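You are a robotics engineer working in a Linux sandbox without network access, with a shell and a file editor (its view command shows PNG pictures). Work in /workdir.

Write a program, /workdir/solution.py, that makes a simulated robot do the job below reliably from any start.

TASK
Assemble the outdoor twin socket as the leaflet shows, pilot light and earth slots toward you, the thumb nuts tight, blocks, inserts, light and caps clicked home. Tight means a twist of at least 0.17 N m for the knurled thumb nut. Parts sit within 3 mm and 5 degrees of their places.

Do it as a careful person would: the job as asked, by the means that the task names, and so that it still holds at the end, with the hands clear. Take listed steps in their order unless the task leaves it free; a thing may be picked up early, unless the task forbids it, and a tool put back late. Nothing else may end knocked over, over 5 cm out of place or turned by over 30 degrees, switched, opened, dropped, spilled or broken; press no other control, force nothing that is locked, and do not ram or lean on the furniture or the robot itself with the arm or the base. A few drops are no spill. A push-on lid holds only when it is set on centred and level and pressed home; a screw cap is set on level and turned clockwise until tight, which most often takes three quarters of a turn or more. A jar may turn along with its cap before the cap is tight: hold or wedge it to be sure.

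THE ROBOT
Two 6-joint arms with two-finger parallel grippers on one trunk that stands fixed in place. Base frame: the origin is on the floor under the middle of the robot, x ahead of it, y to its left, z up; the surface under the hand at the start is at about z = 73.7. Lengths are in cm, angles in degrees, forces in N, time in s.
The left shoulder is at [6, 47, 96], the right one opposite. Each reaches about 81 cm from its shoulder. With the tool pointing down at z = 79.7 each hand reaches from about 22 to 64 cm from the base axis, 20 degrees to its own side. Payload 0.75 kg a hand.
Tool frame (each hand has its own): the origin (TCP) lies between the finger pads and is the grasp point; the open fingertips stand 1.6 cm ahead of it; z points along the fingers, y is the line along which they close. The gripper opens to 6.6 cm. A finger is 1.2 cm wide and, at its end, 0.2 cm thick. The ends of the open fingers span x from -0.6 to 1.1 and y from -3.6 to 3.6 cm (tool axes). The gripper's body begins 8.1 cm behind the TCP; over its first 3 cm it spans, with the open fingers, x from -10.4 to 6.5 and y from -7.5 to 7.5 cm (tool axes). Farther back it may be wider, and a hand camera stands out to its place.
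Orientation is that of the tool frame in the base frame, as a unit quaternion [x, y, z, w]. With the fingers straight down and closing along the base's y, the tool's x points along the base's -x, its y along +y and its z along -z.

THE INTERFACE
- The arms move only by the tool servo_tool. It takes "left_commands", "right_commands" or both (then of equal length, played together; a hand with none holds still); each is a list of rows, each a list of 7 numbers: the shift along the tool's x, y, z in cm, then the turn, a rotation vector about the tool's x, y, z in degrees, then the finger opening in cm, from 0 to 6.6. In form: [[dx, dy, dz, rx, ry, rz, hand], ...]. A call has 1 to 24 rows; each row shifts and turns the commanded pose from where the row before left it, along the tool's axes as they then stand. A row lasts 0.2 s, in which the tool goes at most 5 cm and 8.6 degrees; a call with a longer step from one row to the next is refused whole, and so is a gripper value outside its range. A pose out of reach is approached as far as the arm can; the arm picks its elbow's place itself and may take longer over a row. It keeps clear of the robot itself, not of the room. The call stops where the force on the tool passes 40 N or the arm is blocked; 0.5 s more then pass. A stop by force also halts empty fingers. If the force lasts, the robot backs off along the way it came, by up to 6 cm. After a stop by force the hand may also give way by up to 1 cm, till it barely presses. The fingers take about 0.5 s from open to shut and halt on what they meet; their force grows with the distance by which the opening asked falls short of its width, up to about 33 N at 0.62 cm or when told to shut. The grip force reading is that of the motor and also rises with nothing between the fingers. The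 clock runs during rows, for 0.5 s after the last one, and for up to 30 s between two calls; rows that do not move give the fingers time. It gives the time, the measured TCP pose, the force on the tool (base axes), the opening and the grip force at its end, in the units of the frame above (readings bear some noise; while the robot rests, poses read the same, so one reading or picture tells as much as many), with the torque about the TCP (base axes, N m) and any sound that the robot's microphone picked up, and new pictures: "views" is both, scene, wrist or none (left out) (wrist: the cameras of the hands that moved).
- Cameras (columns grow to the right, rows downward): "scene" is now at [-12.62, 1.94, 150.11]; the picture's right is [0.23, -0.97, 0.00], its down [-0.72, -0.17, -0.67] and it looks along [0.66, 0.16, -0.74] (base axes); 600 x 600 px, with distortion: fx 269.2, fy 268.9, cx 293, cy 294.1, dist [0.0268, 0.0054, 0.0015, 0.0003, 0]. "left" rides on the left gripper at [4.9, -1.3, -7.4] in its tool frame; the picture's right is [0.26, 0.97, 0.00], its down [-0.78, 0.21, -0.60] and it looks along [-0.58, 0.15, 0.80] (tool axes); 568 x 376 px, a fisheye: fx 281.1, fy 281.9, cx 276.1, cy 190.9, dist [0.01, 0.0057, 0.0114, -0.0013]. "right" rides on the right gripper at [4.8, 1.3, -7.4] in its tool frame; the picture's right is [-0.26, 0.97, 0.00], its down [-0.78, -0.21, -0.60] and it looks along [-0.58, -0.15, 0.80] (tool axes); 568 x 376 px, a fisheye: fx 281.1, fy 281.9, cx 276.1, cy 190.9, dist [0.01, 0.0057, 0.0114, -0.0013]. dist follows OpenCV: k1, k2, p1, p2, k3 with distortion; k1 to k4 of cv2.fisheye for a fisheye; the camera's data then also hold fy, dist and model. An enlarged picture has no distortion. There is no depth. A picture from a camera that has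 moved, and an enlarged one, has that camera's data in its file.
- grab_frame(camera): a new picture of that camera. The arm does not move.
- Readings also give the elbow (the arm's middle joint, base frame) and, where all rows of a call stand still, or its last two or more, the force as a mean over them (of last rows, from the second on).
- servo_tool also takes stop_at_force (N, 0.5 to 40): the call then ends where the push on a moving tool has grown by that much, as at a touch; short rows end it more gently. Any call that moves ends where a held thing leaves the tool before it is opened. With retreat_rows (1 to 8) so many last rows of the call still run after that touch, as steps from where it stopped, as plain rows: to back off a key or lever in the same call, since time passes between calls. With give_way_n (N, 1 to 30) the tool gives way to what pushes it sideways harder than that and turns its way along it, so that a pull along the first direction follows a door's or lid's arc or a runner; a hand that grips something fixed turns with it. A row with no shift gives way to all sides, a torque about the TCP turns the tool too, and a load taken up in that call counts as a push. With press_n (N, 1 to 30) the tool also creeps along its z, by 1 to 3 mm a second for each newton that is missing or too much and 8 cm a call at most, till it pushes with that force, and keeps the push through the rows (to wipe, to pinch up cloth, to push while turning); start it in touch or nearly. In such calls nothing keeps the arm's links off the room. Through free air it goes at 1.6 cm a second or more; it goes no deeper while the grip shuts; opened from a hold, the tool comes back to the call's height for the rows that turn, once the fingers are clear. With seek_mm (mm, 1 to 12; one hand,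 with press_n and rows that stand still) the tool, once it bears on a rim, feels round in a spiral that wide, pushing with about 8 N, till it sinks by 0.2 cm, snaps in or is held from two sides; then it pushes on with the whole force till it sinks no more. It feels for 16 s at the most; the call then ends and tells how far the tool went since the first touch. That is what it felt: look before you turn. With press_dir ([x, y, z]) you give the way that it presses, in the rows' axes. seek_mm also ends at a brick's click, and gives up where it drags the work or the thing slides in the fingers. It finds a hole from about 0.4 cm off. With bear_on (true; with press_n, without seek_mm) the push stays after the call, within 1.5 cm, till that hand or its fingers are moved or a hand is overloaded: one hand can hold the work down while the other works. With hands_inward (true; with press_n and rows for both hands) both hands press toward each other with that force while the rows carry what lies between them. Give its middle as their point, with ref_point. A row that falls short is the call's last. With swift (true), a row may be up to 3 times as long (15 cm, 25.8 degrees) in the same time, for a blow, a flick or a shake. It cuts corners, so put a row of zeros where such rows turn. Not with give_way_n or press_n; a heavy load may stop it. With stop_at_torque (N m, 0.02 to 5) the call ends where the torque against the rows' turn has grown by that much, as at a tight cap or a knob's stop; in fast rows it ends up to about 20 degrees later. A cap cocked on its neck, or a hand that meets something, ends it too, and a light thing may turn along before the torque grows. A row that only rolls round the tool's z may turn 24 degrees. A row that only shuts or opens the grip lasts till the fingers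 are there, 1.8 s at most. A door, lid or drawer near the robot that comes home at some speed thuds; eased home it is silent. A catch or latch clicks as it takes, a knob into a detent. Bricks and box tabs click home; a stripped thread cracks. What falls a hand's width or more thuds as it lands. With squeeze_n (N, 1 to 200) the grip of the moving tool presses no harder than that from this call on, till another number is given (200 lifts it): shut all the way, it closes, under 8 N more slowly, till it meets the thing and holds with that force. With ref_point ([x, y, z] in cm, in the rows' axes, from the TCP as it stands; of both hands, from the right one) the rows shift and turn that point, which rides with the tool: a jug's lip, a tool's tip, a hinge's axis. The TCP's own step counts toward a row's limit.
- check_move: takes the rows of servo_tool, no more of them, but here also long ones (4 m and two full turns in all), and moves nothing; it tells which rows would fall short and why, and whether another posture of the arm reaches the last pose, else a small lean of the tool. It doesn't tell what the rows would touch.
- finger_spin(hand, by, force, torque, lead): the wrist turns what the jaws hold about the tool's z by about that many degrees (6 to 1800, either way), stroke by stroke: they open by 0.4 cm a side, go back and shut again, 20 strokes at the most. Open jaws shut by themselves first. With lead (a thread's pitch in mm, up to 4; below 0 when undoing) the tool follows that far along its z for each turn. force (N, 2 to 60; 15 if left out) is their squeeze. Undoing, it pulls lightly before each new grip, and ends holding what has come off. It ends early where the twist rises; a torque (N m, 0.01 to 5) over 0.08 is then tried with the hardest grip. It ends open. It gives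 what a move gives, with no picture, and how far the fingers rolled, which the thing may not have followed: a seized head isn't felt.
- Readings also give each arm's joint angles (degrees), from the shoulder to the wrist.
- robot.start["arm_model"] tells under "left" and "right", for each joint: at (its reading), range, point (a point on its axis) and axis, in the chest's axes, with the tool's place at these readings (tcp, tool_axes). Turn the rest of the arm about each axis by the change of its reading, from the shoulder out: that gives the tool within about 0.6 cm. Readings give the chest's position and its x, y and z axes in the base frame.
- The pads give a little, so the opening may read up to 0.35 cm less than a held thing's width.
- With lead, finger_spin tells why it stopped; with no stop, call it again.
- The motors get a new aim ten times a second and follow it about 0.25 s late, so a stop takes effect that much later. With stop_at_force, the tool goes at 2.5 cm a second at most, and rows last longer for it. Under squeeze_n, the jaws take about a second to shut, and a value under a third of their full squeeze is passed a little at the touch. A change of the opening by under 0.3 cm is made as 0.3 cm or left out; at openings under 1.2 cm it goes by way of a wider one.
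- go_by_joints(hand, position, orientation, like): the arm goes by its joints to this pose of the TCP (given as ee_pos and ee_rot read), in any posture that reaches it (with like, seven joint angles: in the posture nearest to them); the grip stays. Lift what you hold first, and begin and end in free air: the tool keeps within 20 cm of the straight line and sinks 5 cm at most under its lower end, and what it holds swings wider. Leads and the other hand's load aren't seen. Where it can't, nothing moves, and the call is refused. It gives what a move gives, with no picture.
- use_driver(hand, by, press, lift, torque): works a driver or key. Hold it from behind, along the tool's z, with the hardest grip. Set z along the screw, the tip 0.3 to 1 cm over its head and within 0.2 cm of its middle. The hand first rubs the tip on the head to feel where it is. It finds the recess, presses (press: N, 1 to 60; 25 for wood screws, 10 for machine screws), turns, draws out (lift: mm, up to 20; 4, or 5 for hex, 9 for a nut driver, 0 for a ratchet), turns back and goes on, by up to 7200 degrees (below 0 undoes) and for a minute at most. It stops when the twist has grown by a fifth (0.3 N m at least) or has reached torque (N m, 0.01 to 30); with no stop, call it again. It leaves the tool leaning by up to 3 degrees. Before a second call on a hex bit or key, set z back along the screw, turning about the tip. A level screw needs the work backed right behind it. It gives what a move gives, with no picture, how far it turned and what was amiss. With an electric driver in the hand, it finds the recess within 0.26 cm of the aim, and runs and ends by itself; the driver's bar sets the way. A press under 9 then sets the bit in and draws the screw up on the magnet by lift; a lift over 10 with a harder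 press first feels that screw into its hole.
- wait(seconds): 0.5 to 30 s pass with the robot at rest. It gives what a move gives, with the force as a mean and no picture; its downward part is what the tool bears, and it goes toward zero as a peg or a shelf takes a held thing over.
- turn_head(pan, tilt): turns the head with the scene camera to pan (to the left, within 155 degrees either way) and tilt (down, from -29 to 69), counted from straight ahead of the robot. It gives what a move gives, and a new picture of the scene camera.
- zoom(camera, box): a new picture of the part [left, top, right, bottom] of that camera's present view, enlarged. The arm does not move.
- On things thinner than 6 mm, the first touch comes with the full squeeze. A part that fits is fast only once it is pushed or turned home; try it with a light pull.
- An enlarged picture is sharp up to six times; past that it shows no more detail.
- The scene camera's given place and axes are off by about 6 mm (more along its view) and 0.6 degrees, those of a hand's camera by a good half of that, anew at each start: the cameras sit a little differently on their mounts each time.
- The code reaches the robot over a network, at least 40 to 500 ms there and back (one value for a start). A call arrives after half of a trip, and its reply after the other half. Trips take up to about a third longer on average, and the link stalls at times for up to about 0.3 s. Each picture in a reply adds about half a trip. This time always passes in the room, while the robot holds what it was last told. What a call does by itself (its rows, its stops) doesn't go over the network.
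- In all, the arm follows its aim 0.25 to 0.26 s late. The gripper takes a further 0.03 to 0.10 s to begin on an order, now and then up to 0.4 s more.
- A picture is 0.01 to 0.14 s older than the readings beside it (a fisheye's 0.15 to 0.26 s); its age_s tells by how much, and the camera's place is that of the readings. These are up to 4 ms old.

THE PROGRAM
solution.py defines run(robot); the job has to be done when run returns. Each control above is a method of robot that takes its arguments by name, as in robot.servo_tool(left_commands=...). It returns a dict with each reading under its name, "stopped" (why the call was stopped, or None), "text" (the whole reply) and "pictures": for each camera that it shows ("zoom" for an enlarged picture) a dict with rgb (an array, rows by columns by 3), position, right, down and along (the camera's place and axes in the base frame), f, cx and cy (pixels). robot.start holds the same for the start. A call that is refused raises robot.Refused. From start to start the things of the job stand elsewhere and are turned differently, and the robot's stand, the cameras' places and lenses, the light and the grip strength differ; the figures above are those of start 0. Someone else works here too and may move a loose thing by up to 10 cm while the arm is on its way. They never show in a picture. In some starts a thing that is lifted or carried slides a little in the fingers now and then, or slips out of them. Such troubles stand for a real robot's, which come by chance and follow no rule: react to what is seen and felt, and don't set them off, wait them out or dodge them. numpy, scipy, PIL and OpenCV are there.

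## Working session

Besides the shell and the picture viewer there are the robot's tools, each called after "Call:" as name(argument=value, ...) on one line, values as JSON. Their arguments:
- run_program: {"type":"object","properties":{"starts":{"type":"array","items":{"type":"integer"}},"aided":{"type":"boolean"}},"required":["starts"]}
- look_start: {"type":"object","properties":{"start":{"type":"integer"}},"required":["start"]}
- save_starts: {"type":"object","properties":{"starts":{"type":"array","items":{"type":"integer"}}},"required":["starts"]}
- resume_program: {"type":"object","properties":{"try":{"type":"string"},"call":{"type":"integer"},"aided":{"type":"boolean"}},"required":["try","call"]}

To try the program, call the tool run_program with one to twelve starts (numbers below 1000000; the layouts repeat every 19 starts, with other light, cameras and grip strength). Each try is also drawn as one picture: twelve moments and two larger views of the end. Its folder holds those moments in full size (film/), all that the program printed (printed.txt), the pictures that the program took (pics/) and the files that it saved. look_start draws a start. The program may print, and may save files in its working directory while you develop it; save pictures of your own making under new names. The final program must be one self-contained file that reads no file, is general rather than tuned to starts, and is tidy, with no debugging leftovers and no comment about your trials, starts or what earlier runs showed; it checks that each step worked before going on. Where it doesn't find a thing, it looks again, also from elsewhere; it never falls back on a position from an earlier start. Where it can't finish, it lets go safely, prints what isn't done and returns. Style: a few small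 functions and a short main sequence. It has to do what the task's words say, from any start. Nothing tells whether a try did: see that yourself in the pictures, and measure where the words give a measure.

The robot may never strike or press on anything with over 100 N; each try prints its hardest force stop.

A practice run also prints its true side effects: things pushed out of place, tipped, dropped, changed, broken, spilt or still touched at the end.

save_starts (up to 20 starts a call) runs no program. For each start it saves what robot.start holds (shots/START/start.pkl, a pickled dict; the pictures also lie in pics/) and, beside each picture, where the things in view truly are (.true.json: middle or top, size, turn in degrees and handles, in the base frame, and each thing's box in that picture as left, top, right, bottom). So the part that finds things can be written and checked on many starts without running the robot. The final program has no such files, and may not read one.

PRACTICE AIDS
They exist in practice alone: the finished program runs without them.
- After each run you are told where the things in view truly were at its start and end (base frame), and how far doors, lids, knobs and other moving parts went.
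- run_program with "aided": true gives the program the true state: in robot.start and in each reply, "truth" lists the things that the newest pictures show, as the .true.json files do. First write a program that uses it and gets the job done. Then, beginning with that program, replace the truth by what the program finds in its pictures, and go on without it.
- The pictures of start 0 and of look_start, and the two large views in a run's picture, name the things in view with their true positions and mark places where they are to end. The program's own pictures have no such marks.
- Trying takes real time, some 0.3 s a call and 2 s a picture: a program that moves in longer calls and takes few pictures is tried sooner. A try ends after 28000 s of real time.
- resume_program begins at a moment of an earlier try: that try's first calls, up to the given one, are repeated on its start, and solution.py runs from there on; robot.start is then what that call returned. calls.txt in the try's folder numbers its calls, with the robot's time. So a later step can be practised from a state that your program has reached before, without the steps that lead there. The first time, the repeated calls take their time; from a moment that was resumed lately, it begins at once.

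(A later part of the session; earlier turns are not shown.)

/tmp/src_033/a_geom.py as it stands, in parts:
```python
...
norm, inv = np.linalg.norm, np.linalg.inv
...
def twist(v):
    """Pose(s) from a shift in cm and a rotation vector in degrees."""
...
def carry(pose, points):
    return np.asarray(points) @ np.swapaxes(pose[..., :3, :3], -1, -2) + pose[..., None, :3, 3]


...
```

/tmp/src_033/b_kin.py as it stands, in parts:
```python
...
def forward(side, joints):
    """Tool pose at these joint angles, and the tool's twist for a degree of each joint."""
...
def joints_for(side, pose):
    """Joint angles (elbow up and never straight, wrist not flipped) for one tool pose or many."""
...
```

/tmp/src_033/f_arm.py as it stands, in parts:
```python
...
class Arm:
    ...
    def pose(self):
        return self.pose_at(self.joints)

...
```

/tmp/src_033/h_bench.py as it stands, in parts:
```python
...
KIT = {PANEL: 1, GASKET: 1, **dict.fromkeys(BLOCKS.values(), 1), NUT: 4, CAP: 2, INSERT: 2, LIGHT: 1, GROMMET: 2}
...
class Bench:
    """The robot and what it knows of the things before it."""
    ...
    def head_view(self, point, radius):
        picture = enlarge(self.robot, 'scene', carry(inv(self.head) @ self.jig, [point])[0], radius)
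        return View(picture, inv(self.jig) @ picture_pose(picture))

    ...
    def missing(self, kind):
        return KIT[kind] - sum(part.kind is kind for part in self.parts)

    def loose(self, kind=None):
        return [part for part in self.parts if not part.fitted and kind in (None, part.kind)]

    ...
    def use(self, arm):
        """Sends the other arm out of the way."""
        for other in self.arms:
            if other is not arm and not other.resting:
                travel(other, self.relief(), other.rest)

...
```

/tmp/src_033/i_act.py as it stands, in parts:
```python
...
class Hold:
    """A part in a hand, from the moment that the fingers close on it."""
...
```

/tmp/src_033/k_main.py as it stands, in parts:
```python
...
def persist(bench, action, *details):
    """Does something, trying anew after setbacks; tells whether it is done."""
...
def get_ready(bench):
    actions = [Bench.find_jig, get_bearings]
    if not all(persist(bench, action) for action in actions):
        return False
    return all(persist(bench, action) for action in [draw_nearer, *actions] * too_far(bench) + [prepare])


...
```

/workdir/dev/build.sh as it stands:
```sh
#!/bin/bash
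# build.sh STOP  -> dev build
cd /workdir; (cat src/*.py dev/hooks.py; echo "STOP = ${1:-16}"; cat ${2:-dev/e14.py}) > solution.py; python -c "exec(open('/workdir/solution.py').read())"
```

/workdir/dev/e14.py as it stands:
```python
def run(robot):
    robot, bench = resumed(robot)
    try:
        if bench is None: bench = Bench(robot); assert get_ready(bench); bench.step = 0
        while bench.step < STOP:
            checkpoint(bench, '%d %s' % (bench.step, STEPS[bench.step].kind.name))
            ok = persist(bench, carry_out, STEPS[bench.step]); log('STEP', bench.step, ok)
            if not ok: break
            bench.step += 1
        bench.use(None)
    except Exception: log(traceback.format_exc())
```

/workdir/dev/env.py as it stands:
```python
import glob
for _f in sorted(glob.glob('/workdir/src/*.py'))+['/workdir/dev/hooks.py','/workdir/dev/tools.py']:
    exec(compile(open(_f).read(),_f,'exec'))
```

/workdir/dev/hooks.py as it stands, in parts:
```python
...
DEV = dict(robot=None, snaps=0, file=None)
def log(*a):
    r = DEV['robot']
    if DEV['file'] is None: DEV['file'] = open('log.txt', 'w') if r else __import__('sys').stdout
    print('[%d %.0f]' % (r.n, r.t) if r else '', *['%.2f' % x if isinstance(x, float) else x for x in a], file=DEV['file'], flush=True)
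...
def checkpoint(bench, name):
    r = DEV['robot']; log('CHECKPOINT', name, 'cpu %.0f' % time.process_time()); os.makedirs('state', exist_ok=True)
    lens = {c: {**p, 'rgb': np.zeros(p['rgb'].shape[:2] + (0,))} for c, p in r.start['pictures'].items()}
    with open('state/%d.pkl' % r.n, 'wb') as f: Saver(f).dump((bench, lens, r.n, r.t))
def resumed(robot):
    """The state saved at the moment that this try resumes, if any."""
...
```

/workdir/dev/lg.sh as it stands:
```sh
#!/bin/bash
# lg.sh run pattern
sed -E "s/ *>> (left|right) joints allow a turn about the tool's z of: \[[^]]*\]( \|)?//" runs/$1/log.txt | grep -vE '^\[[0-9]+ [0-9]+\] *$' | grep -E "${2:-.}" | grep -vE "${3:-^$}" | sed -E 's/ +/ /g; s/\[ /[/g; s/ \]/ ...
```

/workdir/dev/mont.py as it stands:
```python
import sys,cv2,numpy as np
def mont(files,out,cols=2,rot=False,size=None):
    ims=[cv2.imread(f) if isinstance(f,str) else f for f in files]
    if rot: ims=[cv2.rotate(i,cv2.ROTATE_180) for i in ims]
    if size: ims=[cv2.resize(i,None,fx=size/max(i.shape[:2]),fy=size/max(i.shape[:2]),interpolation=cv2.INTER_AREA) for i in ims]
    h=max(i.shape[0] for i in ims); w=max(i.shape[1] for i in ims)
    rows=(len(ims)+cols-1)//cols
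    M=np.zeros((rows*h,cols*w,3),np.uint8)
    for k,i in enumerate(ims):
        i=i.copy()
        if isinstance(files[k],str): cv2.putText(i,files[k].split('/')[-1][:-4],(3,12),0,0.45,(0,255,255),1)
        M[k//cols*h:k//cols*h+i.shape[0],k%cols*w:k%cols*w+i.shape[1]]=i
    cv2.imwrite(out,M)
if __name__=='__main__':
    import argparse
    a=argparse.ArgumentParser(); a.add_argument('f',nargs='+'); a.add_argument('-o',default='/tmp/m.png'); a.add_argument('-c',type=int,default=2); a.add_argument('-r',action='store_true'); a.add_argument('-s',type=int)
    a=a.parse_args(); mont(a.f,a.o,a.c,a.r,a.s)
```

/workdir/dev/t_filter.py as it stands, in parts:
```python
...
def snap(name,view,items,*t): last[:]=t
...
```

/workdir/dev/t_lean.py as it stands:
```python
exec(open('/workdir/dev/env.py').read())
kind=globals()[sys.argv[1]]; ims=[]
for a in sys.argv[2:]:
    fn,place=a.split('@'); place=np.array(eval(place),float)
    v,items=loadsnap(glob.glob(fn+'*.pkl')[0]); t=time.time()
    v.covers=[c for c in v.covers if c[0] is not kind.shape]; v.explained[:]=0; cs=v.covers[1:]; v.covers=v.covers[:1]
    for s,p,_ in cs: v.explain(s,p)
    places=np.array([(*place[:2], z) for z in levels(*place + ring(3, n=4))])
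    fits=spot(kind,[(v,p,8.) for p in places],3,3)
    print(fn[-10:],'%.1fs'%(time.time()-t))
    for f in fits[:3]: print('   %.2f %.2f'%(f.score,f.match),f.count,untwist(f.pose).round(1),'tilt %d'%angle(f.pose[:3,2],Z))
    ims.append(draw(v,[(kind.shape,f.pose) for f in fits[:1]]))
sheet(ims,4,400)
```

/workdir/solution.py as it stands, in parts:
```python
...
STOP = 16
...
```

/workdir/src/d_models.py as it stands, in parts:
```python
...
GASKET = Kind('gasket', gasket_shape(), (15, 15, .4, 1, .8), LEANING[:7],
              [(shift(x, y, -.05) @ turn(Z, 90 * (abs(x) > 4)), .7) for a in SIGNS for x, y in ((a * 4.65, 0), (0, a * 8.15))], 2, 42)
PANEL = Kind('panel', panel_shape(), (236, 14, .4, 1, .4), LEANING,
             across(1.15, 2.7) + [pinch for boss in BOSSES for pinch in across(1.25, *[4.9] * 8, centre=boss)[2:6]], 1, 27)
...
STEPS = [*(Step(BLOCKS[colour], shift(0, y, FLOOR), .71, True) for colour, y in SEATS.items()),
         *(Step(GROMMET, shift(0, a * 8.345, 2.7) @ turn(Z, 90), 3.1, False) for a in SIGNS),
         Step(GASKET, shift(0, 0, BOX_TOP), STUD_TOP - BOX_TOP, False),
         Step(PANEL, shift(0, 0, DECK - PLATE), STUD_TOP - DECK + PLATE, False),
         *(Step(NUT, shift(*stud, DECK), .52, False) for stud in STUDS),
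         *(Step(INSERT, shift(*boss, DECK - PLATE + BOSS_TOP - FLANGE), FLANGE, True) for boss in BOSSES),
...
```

View /tmp/m.png

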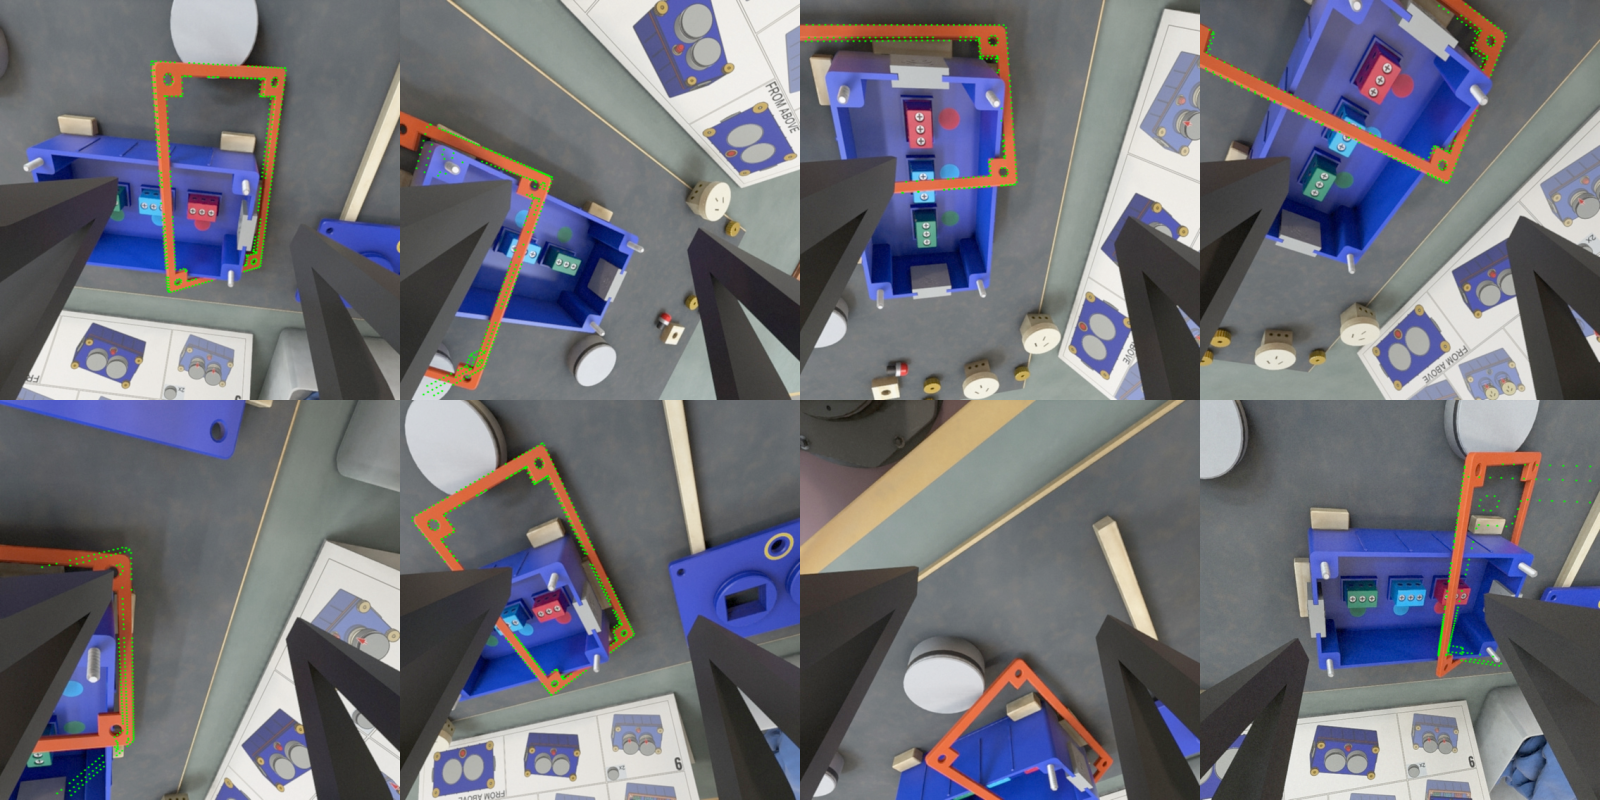

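```bash
cd /workdir && cat > dev/e18.py <<'E'
# practice: let go of parts in mid-carry, to exercise the recovery
TIMES = {'gasket': 3, 'panel': 3}
_carry_over, _rows = Hold.carry_over, {}
def carry_over(self, pose):
    arm = self.arm
    if DEV.get('drops', 0) <= 0 or not (abs(pose[:2, 3]) < (5.4, 9)).all(): return _carry_over(self, pose)
    DEV['drops'] -= 1
    robot = arm.robot
    class Cut:
        Refused = robot.Refused
        def servo_tool(s, **k):
            rows = k[arm.side + '_commands']
            if not k['swift']: s.pose = forward(arm.side, arm.command)[0]; return robot.servo_tool(**k)
            n = int(DEV['rng'].integers(0, max(len(rows) - 2, 1)))
            rest = np.eye(4)
            for row in rows[n + 2:]: rest = rest @ twist(row[:6])
            s.command = joints_for(arm.side, forward(arm.side, arm.command)[0] @ inv(rest)) if len(rows) < 24 else None
            if s.command is None: return robot.servo_tool(**k)
            k[arm.side + '_commands'] = [[*r[:6], r[6] if i < n else min(arm.width + .5, 6.6)] for i, r in enumerate(rows[:n + 2])] + [[0.] * 6 + [min(arm.width + .5, 6.6)]] * 2
            robot.servo_tool(**k)
            r = robot.servo_tool(**{arm.side + '_commands': [[0.] * 7] * 3})
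            log('PRACTICE DROP', self.part.kind.name, 'row', n, 'of', len(rows))
            return {**r, 'stopped': 'the held thing left the tool'}
    arm.robot = cut = Cut(); cut.command = None
    try: _carry_over(self, pose)
    except Setback:
        if cut.command is not None: arm.command = cut.command
        raise
    finally: arm.robot = robot
Hold.carry_over = carry_over
_nearest = Bench.nearest
class Lost(Exception): pass
def nearest(self, kind, goal):
    if not self.loose(kind): raise Lost()
    return _nearest(self, kind, goal)
Bench.nearest = nearest
def run(robot):
    robot, bench = resumed(robot)
    DEV['rng'] = np.random.default_rng(int(time.time()))
    try:
        if bench is None: bench = Bench(robot); assert get_ready(bench); bench.step = 0
        while bench.step < STOP:
            step = STEPS[bench.step]
            checkpoint(bench, '%d %s' % (bench.step, step.kind.name))
            DEV['drops'] = TIMES.get(step.kind.name, 1)
            try: ok = persist(bench, carry_out, step)
            except Lost: ok = False
            log('STEP', bench.step, step.kind.name, ok)
            if not ok:
                bench.use(None); view = bench.head_view((0, 0, 3), 25); snap('failed', view, [(p.kind.shape, p.pose) for p in bench.loose()])
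                log('  FAILED truth', [(carry(inv(bench.jig), [t['centre']])[0].round(1), t['yaw'], t['tilt']) for t in DEV['truth'] if all(w in t['name'] for w in step.kind.name.split())])
                if step.kind in (GASKET, PANEL): break
                if bench.missing(step.kind): KIT[step.kind] -= 1
            bench.step += 1
        bench.use(None)
    except Exception: log(traceback.format_exc())
E
dev/build.sh 16 dev/e18.py
```

```text
(no output)
```

Call:
run_program(starts=[137,138,139,140], aided=true)

```text
start 137: the program ran to its end; ended at 1989 s after 1142 calls; force stops 0; side effects: none; picture: runs/034_start137/film.png
truly, at the start (base frame, cm): orange gasket middle [36.3, 29.0, 76.3], turned -85.0 degrees; blue socket panel middle [51.3, 30.3, 77.1], turned -85.0 degrees; grey cable grommet middle [57.3, 2.9, 76.4], turned 141.0 degrees; grey cable grommet middle [44.7, -5.9, 76.4], turned 6.0 degrees; red terminal block middle [37.0, -28.8, 75.7], turned -128.0 degrees; blue terminal block middle [32.9, -22.8, 75.7], turned -149.0 degrees; green terminal block middle [32.6, -13.8, 75.7], turned 122.0 degrees; knurled thumb nut middle [62.1, -12.5, 75.5], turned -8.0 degrees; knurled thumb nut middle [62.9, -4.6, 75.5], turned -141.0 degrees; knurled thumb nut middle [45.0, -26.9, 75.5], turned -26.0 degrees; knurled thumb nut middle [49.8, -28.4, 75.5], turned 161.0 degrees; cream socket insert middle [61.0, 16.6, 76.6], turned -80.0 degrees; grey weather cap middle [63.1, -19.5, 76.2], turned 135.0 degrees; cream socket insert middle [52.3, -35.1, 75.6], turned 141.0 degrees; grey weather cap middle [32.9, -2.7, 76.2], turned 173.0 degrees; red pilot light middle [46.4, -17.4, 75.7], turned -36.0 degrees
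truly, at the end (base frame, cm): orange gasket middle [46.4, 14.9, 78.6], turned 166.0 degrees; blue socket panel middle [51.3, 30.3, 77.1], turned -85.0 degrees; grey cable grommet middle [57.3, 2.9, 76.4], turned 141.0 degrees; grey cable grommet middle [47.8, 14.3, 79.1], turned 95.0 degrees; red terminal block middle [48.2, 10.4, 76.5], turned -84.0 degrees; blue terminal block middle [48.6, 6.0, 76.5], turned 95.0 degrees; green terminal block middle [49.0, 1.6, 76.5], turned 96.0 degrees; knurled thumb nut middle [62.1, -12.5, 75.5], turned -8.0 degrees; knurled thumb nut middle [62.9, -4.6, 75.5], turned -141.0 degrees; knurled thumb nut middle [45.0, -26.9, 75.5], turned -26.0 degrees; knurled thumb nut middle [49.8, -28.4, 75.5], turned 161.0 degrees; cream socket insert middle [61.0, 16.6, 76.6], turned -80.0 degrees; grey weather cap middle [63.1, -19.5, 76.2], turned 135.0 degrees; cream socket insert middle [52.3, -35.1, 75.6], turned 141.0 degrees; grey weather cap middle [32.9, -2.7, 76.2], turned 173.0 degrees; red pilot light middle [46.7, -16.9, 75.7], turned 53.0 degrees

start 138: the program ran to its end; ended at 1563 s after 1029 calls; force stops 0; side effects: none; picture: runs/034_start138/film.png
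truly, at the start (base frame, cm): orange gasket middle [38.5, 27.7, 77.1], turned -91.0 degrees; blue socket panel middle [53.5, 27.4, 77.8], turned -91.0 degrees; grey cable grommet middle [33.6, -34.4, 75.2], turned 129.0 degrees; grey cable grommet middle [63.0, -32.1, 76.6], turned 108.0 degrees; red terminal block middle [34.0, -15.0, 76.4], turned 140.0 degrees; blue terminal block middle [29.3, -29.9, 76.4], turned -110.0 degrees; green terminal block middle [30.4, -20.4, 76.4], turned -149.0 degrees; knurled thumb nut middle [48.2, -33.6, 75.7], turned -179.0 degrees; knurled thumb nut middle [50.7, -13.0, 76.3], turned -78.0 degrees; knurled thumb nut middle [48.0, -26.8, 76.3], turned -149.0 degrees; knurled thumb nut middle [41.9, -22.6, 76.3], turned -172.0 degrees; cream socket insert middle [57.3, 4.4, 77.3], turned 71.0 degrees; grey weather cap middle [55.1, -28.2, 76.9], turned 122.0 degrees; cream socket insert middle [33.7, 3.6, 77.3], turned -71.0 degrees; grey weather cap middle [34.9, -7.5, 76.9], turned -112.0 degrees; red pilot light middle [44.0, -28.0, 76.4], turned 41.0 degrees
truly, at the end (base frame, cm): orange gasket middle [48.0, 13.2, 80.5], turned 167.0 degrees; blue socket panel middle [53.5, 27.4, 77.8], turned -91.0 degrees; grey cable grommet middle [48.0, -4.9, 79.9], turned 89.0 degrees; grey cable grommet middle [48.2, 11.8, 79.9], turned 89.0 degrees; red terminal block middle [45.2, 7.5, 77.3], turned 159.0 degrees; blue terminal block middle [48.1, 3.5, 77.2], turned 90.0 degrees; green terminal block middle [48.0, -0.9, 77.2], turned 89.0 degrees; knurled thumb nut middle [48.2, -33.6, 75.7], turned -179.0 degrees; knurled thumb nut middle [50.7, -13.0, 76.3], turned -78.0 degrees; knurled thumb nut middle [48.0, -26.8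, 76.3], turned -149.0 degrees; knurled thumb nut middle [42.0, -22.6, 76.3], turned -172.0 degrees; cream socket insert middle [56.4, 15.4, 77.3], turned 104.0 degrees; grey weather cap middle [55.1, -28.2, 76.9], turned 122.0 degrees; cream socket insert middle [33.7, 3.6, 77.3], turned -71.0 degrees; grey weather cap middle [34.9, -7.5, 76.9], turned -112.0 degrees; red pilot light middle [44.3, -28.5, 76.4], turned -47.0 degrees
Giving up: no grasp takes it to its place.
Giving up: no grasp takes it to its place.

start 139: the program ran to its end; ended at 1327 s after 873 calls; force stops 0; side effects: none; picture: runs/034_start139/film.png
truly, at the start (base frame, cm): orange gasket middle [39.0, 22.7, 76.1], turned -91.0 degrees; blue socket panel middle [54.0, 22.4, 76.9], turned -91.0 degrees; grey cable grommet middle [42.5, -22.8, 76.2], turned 99.0 degrees; grey cable grommet middle [60.1, -3.2, 76.2], turned -87.0 degrees; red terminal block middle [34.8, -26.5, 75.5], turned 163.0 degrees; blue terminal block middle [31.0, -34.0, 75.5], turned 27.0 degrees; green terminal block middle [31.9, -18.5, 75.5], turned -125.0 degrees; knurled thumb nut middle [60.8, -26.6, 75.3], turned 80.0 degrees; knurled thumb nut middle [32.0, -11.1, 75.3], turned 77.0 degrees; knurled thumb nut middle [46.8, -25.0, 75.3], turned -101.0 degrees; knurled thumb nut middle [45.7, -32.7, 75.3], turned 56.0 degrees; cream socket insert middle [49.6, -41.2, 75.4], turned 8.0 degrees; grey weather cap middle [40.8, -16.6, 76.0], turned 82.0 degrees; cream socket insert middle [54.7, -23.5, 76.4], turned -116.0 degrees; grey weather cap middle [35.1, -4.3, 76.0], turned -150.0 degrees; red pilot light middle [44.0, -28.5, 75.5], turned -19.0 degrees
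truly, at the end (base frame, cm): orange gasket middle [48.2, 0.3, 80.7], turned 50.0 degrees; blue socket panel middle [54.0, 22.4, 76.9], turned -91.0 degrees; grey cable grommet middle [48.2, -9.8, 78.9], turned 89.0 degrees; grey cable grommet middle [48.6, 6.9, 78.9], turned -91.0 degrees; red terminal block middle [48.5, 2.9, 76.3], turned -91.0 degrees; blue terminal block middle [48.4, -1.5, 76.3], turned -91.0 degrees; green terminal block middle [48.3, -5.9, 76.3], turned -91.0 degrees; knurled thumb nut middle [60.8, -26.6, 75.3], turned 80.0 degrees; knurled thumb nut middle [32.0, -11.1, 75.3], turned 77.0 degrees; knurled thumb nut middle [46.8, -25.0, 75.3], turned -101.0 degrees; knurled thumb nut middle [45.7, -32.7, 75.3], turned 56.0 degrees; cream socket insert middle [49.6, -41.2, 75.4], turned 8.0 degrees; grey weather cap middle [40.8, -16.6, 76.0], turned 82.0 degrees; cream socket insert middle [54.7, -23.5, 76.4], turned -116.0 degrees; grey weather cap middle [35.1, -4.3, 76.0], turned -150.0 degrees; red pilot light middle [43.9, -28.6, 75.5], turned -112.0 degrees

start 140: the program ran to its end; ended at 1414 s after 780 calls; force stops 0; side effects: none; picture: runs/034_start140/film.png
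truly, at the start (base frame, cm): orange gasket middle [41.3, 30.8, 76.7], turned -92.0 degrees; blue socket panel middle [56.3, 30.2, 77.4], turned -92.0 degrees; grey cable grommet middle [55.0, -14.8, 76.8], turned -41.0 degrees; grey cable grommet middle [32.9, -0.6, 76.8], turned -38.0 degrees; red terminal block middle [32.0, -15.1, 76.0], turned 21.0 degrees; blue terminal block middle [35.7, -22.0, 76.4], turned -92.0 degrees; green terminal block middle [36.1, -10.0, 76.4], turned -92.0 degrees; knurled thumb nut middle [61.9, -10.1, 75.9], turned 143.0 degrees; knurled thumb nut middle [41.8, -32.8, 74.9], turned 106.0 degrees; knurled thumb nut middle [49.3, -19.6, 75.9], turned -92.0 degrees; knurled thumb nut middle [47.9, -23.4, 75.9], turned 74.0 degrees; cream socket insert middle [63.3, 5.9, 76.9], turned 122.0 degrees; grey weather cap middle [57.6, -25.4, 76.5], turned -92.0 degrees; cream socket insert middle [33.1, -31.0, 75.9], turned -76.0 degrees; grey weather cap middle [36.6, 7.9, 76.5], turned 12.0 degrees; red pilot light middle [40.3, -25.6, 76.0], turned -104.0 degrees
truly, at the end (base frame, cm): orange gasket middle [46.4, 24.6, 77.1], turned -92.0 degrees; blue socket panel middle [56.3, 30.2, 77.4], turned -92.0 degrees; grey cable grommet middle [50.1, -1.9, 79.5], turned 87.0 degrees; grey cable grommet middle [50.7, 14.8, 79.5], turned 88.0 degrees; red terminal block middle [50.5, 10.9, 76.8], turned 88.0 degrees; blue terminal block middle [50.4, 6.5, 76.8], turned -92.0 degrees; green terminal block middle [50.2, 2.1, 76.8], turned -92.0 degrees; knurled thumb nut middle [61.9, -10.1, 75.9], turned 143.0 degrees; knurled thumb nut middle [41.8, -32.8, 74.9], turned 106.0 degrees; knurled thumb nut middle [49.3, -19.6, 75.9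], turned -92.0 degrees; knurled thumb nut middle [47.9, -23.4, 75.9], turned 74.0 degrees; cream socket insert middle [56.7, 18.1, 76.9], turned 58.0 degrees; grey weather cap middle [57.6, -25.4, 76.5], turned -92.0 degrees; cream socket insert middle [33.1, -31.0, 75.9], turned -76.0 degrees; grey weather cap middle [36.9, 15.2, 76.5], turned 15.0 degrees; red pilot light middle [40.9, -25.7, 76.0], turned -16.0 degrees
Giving up: no grasp takes it to its place.
```

```bash
cd /workdir; for r in runs/034*; do n=${r#runs/}; echo "== $n"; dev/lg.sh $n 'PRACTICE|SETBACK|GONE|SHOVED|Trace|Error|STEP|FAILED' 'held thing left' | cut -c1-110 | awk '{k=$0; sub(/^\[[0-9 ]*\] /,"",k); if(k==p){c++}else{if(c)printf " (+%d)",c; printf "\n%s",$0; c=0}; p=k} END{print ""}'; done
```

```text
== 034_start137

[160 369] PRACTICE DROP blue block row 1 of 14
[181 384] GONE blue block [-11.17 3.89 5.48] True
[210 438] STEP 0 blue block True
[249 522] PRACTICE DROP red block row 10 of 14
[275 552] SETBACK it is not where it was 
[365 692] STEP 1 red block True
[425 806] PRACTICE DROP green block row 6 of 16
[444 820] GONE green block [-5.7 1.21 9.62] True
[452 841] SETBACK it is not in its seat 
[475 871] SETBACK no grasp takes it to its place 
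[513 928] SETBACK it is not in its seat  (+1)
[577 1016] SETBACK no grasp takes it to its place  (+1)
[633 1096] SETBACK it is not where it was 
[681 1174] STEP 2 green block True
[722 1254] PRACTICE DROP grommet row 4 of 13
[740 1269] GONE grommet [-8.98 7.31 11.48] True
[842 1491] STEP 3 grommet True
[842 1491] STEP 4 grommet False
[844 1498] FAILED truth [(array([9.1, -4.6, 0.6]), 141.0, 0), (array([0.7, 7.7, 3.2]), 95.0, 0)]
[857 1524] PRACTICE DROP gasket row 11 of 22
[880 1552] SETBACK it is not where it was 
[909 1598] PRACTICE DROP gasket row 8 of 18
[932 1626] SETBACK it is not where it was 
[963 1672] PRACTICE DROP gasket row 3 of 12
[1029 1782] SETBACK it is not where it was  (+1)
[1141 1983] STEP 5 gasket False
[1142 1983] FAILED truth [(array([-0.6, 8.4, 2.7]), 166.0, 36)]
== 034_start138

[149 290] PRACTICE DROP blue block row 4 of 13
[171 305] GONE blue block [-7.56 3.51 9.69] True
[242 418] STEP 0 blue block True
[303 524] PRACTICE DROP red block row 11 of 14
[330 554] SETBACK it is not where it was 
[355 585] SETBACK no grasp takes it to its place  (+7)
[550 824] STEP 1 red block False
[551 824] FAILED truth [(array([-2.7, 4.9, 1.8]), 137.0, 90)]
[589 904] PRACTICE DROP green block row 3 of 16
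[609 917] GONE green block [-7.4 5.53 10.93] True
[639 976] STEP 2 green block True
[678 1054] PRACTICE DROP grommet row 1 of 14
[697 1068] GONE grommet [-9.13 7.79 8.94] True
[735 1137] STEP 3 grommet True
[774 1207] PRACTICE DROP grommet row 1 of 17
[792 1221] GONE grommet [-7.75 -17.29 4.76] True
[820 1273] STEP 4 grommet True
[834 1305] PRACTICE DROP gasket row 7 of 21
[851 1319] GONE gasket [-2.39 13.03 10.3] True
[866 1352] PRACTICE DROP gasket row 10 of 17
[889 1380] SETBACK it is not where it was 
[907 1405] SETBACK no grasp takes it to its place  (+6)
[1028 1558] STEP 5 gasket False
[1029 1558] FAILED truth [(array([-0.1, 10.5, 5.]), 167.0, 34)]
== 034_start139

[94 200] SETBACK the hand does not get there
[171 308] PRACTICE DROP blue block row 2 of 17
[192 319] GONE blue block [4.45 -24.19 7.4] True
[220 364] STEP 0 blue block True
[255 418] PRACTICE DROP red block row 7 of 17
[275 430] GONE red block [3.78 -11.81 11.36] True
[277 440] GONE green block [-16.21 -17.34 0.8] False
[308 495] STEP 1 red block True
[359 559] GONE green block [3.74 -30.92 3.5] True
[373 586] PRACTICE DROP green block row 8 of 15
[393 599] GONE green block [3.38 -12.32 10.86] True
[424 647] STEP 2 green block True
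[462 712] PRACTICE DROP grommet row 3 of 18
[481 725] GONE grommet [-10.65 8.79 5.64] True
[509 772] STEP 3 grommet True
[521 804] SETBACK it is not where it was 
[537 815] GONE grommet [-16.9 -34.15 0.15] False
[580 896] PRACTICE DROP grommet row 5 of 14
[598 909] GONE grommet [-1.4 -13.88 8.98] True
[627 955] STEP 4 grommet True
[640 986] PRACTICE DROP gasket row 15 of 21
[674 1022] SETBACK it is not where it was 
[704 1070] PRACTICE DROP gasket row 0 of 11
[727 1096] SETBACK it is not where it was 
[761 1149] PRACTICE DROP gasket row 3 of 11
[859 1316] SETBACK it is not where it was 
[872 1324] STEP 5 gasket False
[873 1324] FAILED truth [(array([-0.3, 1.6, 5.1]), 50.0, 0)]
== 034_start140

[122 280] PRACTICE DROP blue block row 1 of 11
[144 295] GONE blue block [-10.37 -8.87 7.69] True
[147 314] GONE cap [-13.72 0.9 1.24] False
[178 376] STEP 0 blue block True
[221 466] PRACTICE DROP red block row 7 of 10
[248 500] SETBACK it is not where it was 
[339 648] STEP 1 red block True
[359 699] PRACTICE DROP green block row 3 of 10
[379 714] GONE green block [-5.45 -10.18 11.27] True
[431 827] STEP 2 green block True
[446 857] PRACTICE DROP grommet row 5 of 15
[465 872] GONE grommet [-12.76 8.18 7.72] True
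[531 992] STEP 3 grommet True
[545 1032] PRACTICE DROP grommet row 8 of 18
[565 1066] SETBACK it is not where it was 
[603 1128] STEP 4 grommet True
[617 1163] PRACTICE DROP gasket row 6 of 21
[633 1176] GONE gasket [-2.9 15.05 10.23] True
[637 1192] SETBACK no grasp takes it to its place  (+8)
[779 1406] STEP 5 gasket False
[780 1406] FAILED truth [(array([-4.2, 17.5, 3.3]), -92.0, 5)]
```

```bash
cd /workdir && sel(){ awk -F'[][ ]' -v a=$2 -v b=$3 '$2>=a && $2<=b' runs/$1/log.txt | grep -v 'settle\|_box\|limp' | cut -c1-150 | head -${4:-14}; echo; }; sel 034_start140 617 660 9; sel 034_start139 761 790 9; sel 034_start138 866 925 12; sel 034_start137 963 1060 22 | grep -v '_peer ('; grep -n 'found grommet\|found gasket' runs/034_start137/log.txt | head -8
```

```text
[617 1163] PRACTICE DROP gasket row 6 of 21
[617 1163] SETBACK the held thing left the tool 
[633 1176] GONE gasket [-2.9  15.05 10.23] True
[635 1188] found gasket [-4.72 17.95  1.8 ] tilt 4 score 0.34
[635 1188]    #127_peer [-2.9  15.05 10.23]
[637 1192]    #128_examine gasket tilt 4 [0.4  0.73 0.1  0.46 0.1  0.44]
[637 1192] SETBACK no grasp takes it to its place 
[653 1217]    #129_examine gasket tilt 4 [0.39 0.73 0.17 0.83 0.12 0.44]
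[653 1217] SETBACK no grasp takes it to its place 

[761 1149] PRACTICE DROP gasket row 3 of 11
[761 1149] SETBACK the held thing left the tool 
[782 1172]    #150_inspect gasket 0.40 501 -0.12 [-0.11 -0.09  1.02  0.27 -0.19  0.07]
[784 1175]    #151_peer [-0.11  1.02 11.26]

[866 1352] PRACTICE DROP gasket row 10 of 17
[866 1352] SETBACK the held thing left the tool 
[887 1377]    #159_inspect gasket 0.46 378 -0.07 [ 0.04  0.09  0.53 -0.24  0.12 -0.07]
[889 1380] found gasket [-0.17  9.8   4.81] tilt 33 score 0.32
[889 1380]    #160_peer [ 0.67  6.45 10.54]
[889 1380] SETBACK it is not where it was 
[907 1405]    #161_examine gasket tilt 33 [0.47 0.75 0.14 0.54 0.09 0.36]
[907 1405] SETBACK no grasp takes it to its place 
[925 1429]    #162_examine gasket tilt 33 [0.47 0.77 0.16 0.5  0.07 0.39]
[925 1429] SETBACK no grasp takes it to its place 

[963 1672] PRACTICE DROP gasket row 3 of 12
[963 1672] SETBACK the held thing left the tool 
[984 1698]    #205_inspect gasket 0.42 495 -0.12 [-0.05  0.11 -0.33  0.37  0.08 -0.09]
[986 1702]    #206_peer [-1.01  7.72 12.18]
[1029 1782] found gasket [ 1.86 -3.17 13.18] tilt 44 score 0.18
[1029 1782] SETBACK it is not where it was 
[1047 1807]    #221_inspect gasket 0.37 474 -0.13 [-0.1  -0.06  0.45 -1.09 -0.57 -0.13]
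[1049 1811]    #222_examine gasket tilt 44 [-0.12  0.12 -0.14  0.06 -0.15  0.11]
[1051 1817]    #223_examine gasket tilt 71 [-0.11  0.09 -0.12  0.09 -0.12  0.05]

3:[18 9] found gasket [-10.04  23.99   1.47] tilt 0 score 0.51
16:[18 9] found grommet [ -4.9  -11.52   1.57] tilt 0 score 0.41
393:[754 1291] found grommet [-10.21   4.44   1.55] tilt 179 score 0.35
464:[880 1552] found gasket [-2.44 11.4   4.45] tilt 18 score 0.33
483:[932 1626] found gasket [-0.83  9.53  3.43] tilt 39 score 0.46
516:[1029 1782] found gasket [ 1.86 -3.17 13.18] tilt 44 score 0.18
```

```bash
cd /workdir && python dev/mont.py runs/034_start140/snaps/128_*.jpg runs/034_start139/snaps/151_*.jpg runs/034_start138/snaps/161_*.jpg runs/034_start137/snaps/206_*.jpg $(ls runs/034_start137/snaps/0*peer.jpg | head -2) $(ls runs/034_start138/snaps/*examine.jpg | sed -n '14,15p') -c 4 -s 400; sed -n 1,75p runs/034_start137/log.txt | grep -v 'fingers\|_box\|settle' | cut -c1-120 | sed -n '14,48p' | grep -v '_peer (-\|_peer (12'
```

```text
[18 9] found insert [  0.01 -41.35   0.69] tilt 0 score 0.50
[18 9] found light [ -4.17 -23.12   0.77] tilt 89 score 0.18
[18 9] found grommet [ -4.9  -11.52   1.57] tilt 0 score 0.41
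[37 85] calibrated left [48.02  6.2  74.88  0.01 -0.01  5.51] [-0.16  0.14 -0.2   0.91  2.03  0.01] [-0.05  0.34  0.41 -
[58 132] calibrated right [47.53  6.62 74.9  -0.    0.04  5.49] [-0.57 -0.3   0.38  3.5   1.06  1.83] [-0.42  0.23  0.15
[58 132] seat costs [np.float64(0.6), np.float64(inf)]
[58 132] seat costs [np.float64(0.3), np.float64(inf)]
[58 132] seat costs [np.float64(0.9), np.float64(inf)]
[64 150]    #025_peer (11, -5, 0)
[68 156]    #026_peer (11, 6, 0)
[120 288] threatened []
[120 288] CHECKPOINT 0 blue block cpu 101
[124 302]    #048_examine blue block tilt 90 [0.38 0.74 0.15 0.45 0.13 0.39]
[124 302] plan right cost 13.0 take 2.0 w 2.60 tilt 48 skew [-0. -0.  0.] [ 66.  43. 101. -44.  72. -33.]
```

View /tmp/m.png

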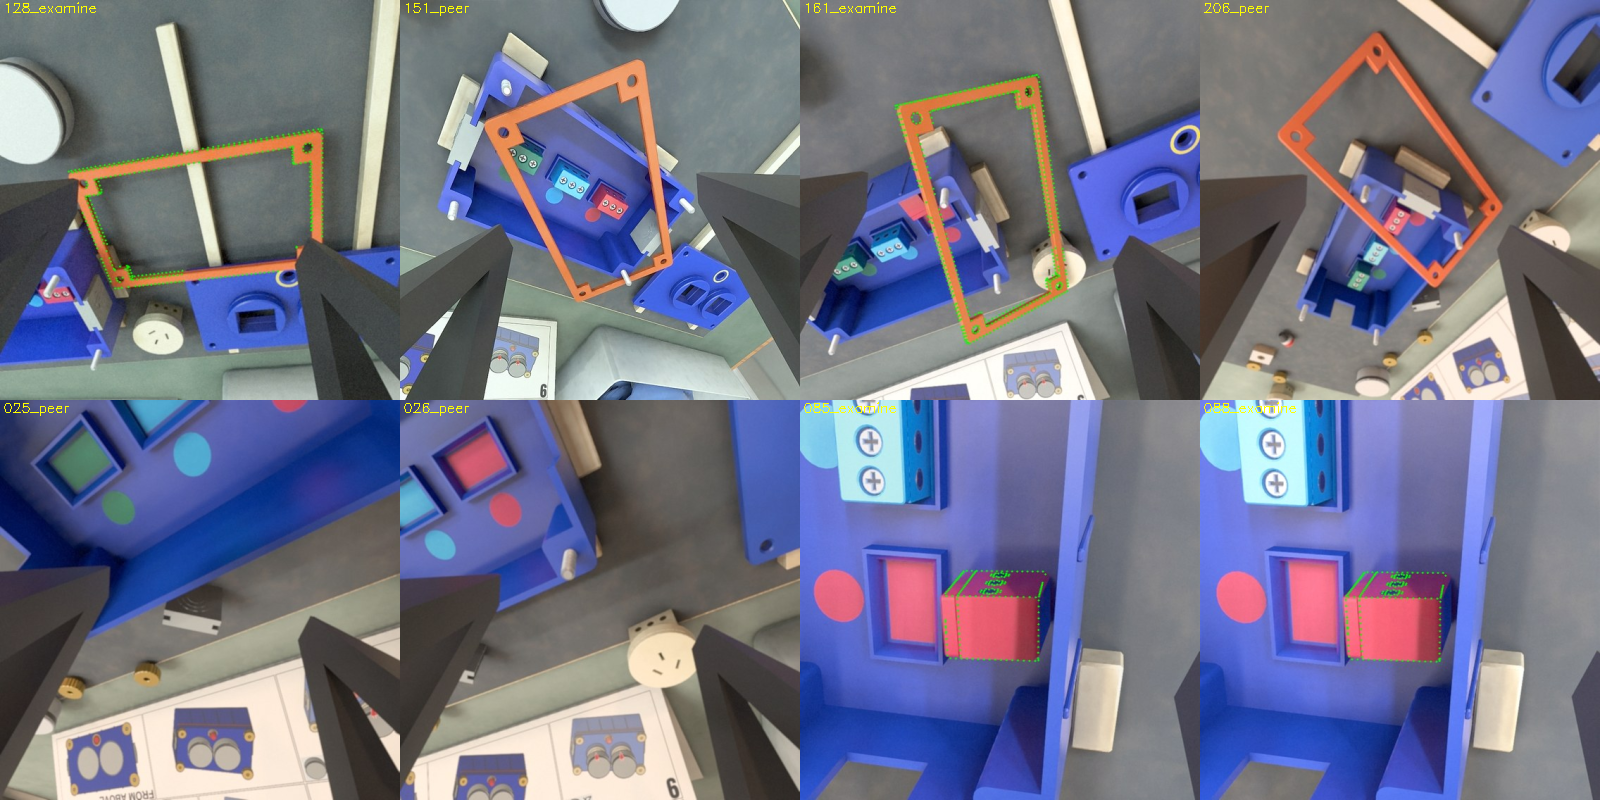

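```bash
cd /workdir && python dev/t_lean.py GASKET runs/034_start139/snaps/151@-.11,1.02,0 runs/034_start137/snaps/206@-1,7.7,0; cp /tmp/m.png /tmp/m1.png; python dev/t_lean.py GROMMET runs/034_start137/snaps/025@11,-5,0 $(grep '_peer (12, -3\|_peer (11, -5' runs/034_start137/log.txt | sed -n '2,4p' | sed -E 's/.*#([0-9]+)_peer \((.*)\)/runs\/034_start137\/snaps\/\1@\2/; s/ //g'); python -c "
import cv2,numpy as np
cv2.imwrite('/tmp/m.png',np.vstack([cv2.imread('/tmp/m1.png'),cv2.imread('/tmp/m.png')]))"
```

```text
/snaps/151 2.4s
   0.08 0.41 398 [ -0.4   2.4   4.6  -4.8  -6.9 139. ] tilt 6
   0.01 0.34 402 [ -0.4   1.5   7.7  -2.  -19.4 -40.8] tilt 19
   0.00 0.28 220 [  -6.4   -0.    12.8    9.4   33.2 -118.8] tilt 28
/snaps/206 3.5s
   0.43 0.79 463 [  -1.3    8.9    3.5  -31.5  -27.1 -106.7] tilt 35
   0.28 0.63 440 [ -1.5   8.5   2.5 -20.2  16.7  68.3] tilt 24
   0.20 0.53 483 [  -1.5    8.4    2.9   -2.9   -6.6 -109.8] tilt 6
/snaps/025 1.6s
   0.16 0.49 160 [  9.3  -2.6   1.8  85.2 -34.5 -34.2] tilt 90
   0.16 0.48 169 [  7.1  -4.8   1.8  40.9 101.4 101.5] tilt 89
   0.12 0.40 196 [18.3 -5.3 -0.5  0.8 89.9 -0.7] tilt 89
/snaps/038 1.7s
   0.21 0.50 267 [  7.3  -5.    1.7  40.3 101.6 100.7] tilt 90
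   0.17 0.44 310 [   8.5   -3.9    3.2 -166.8   67.7   -0.3] tilt 179
   0.17 0.45 242 [  9.5  -2.8   1.6  84.7 -35.1 -33.9] tilt 89
/snaps/156 1.6s
   0.18 0.47 292 [  8.4  -3.9   3.2 166.6 -67.8   0.1] tilt 179
   0.17 0.52 226 [  9.4  -2.7   1.8  87.6 -35.4 -31.6] tilt 92
   0.13 0.59 115 [18.7 -2.5 -0.9 -1.1 66.3 -1.9] tilt 66
/snaps/169 1.7s
   0.19 0.48 267 [  7.3  -4.9   1.7  40.3 101.7 100.7] tilt 90
   0.19 0.54 242 [  9.4  -2.7   1.9  85.6 -35.5 -32.5] tilt 90
   0.18 0.45 310 [   8.4   -3.9    3.2 -166.8   67.5   -0.3] tilt 179
```

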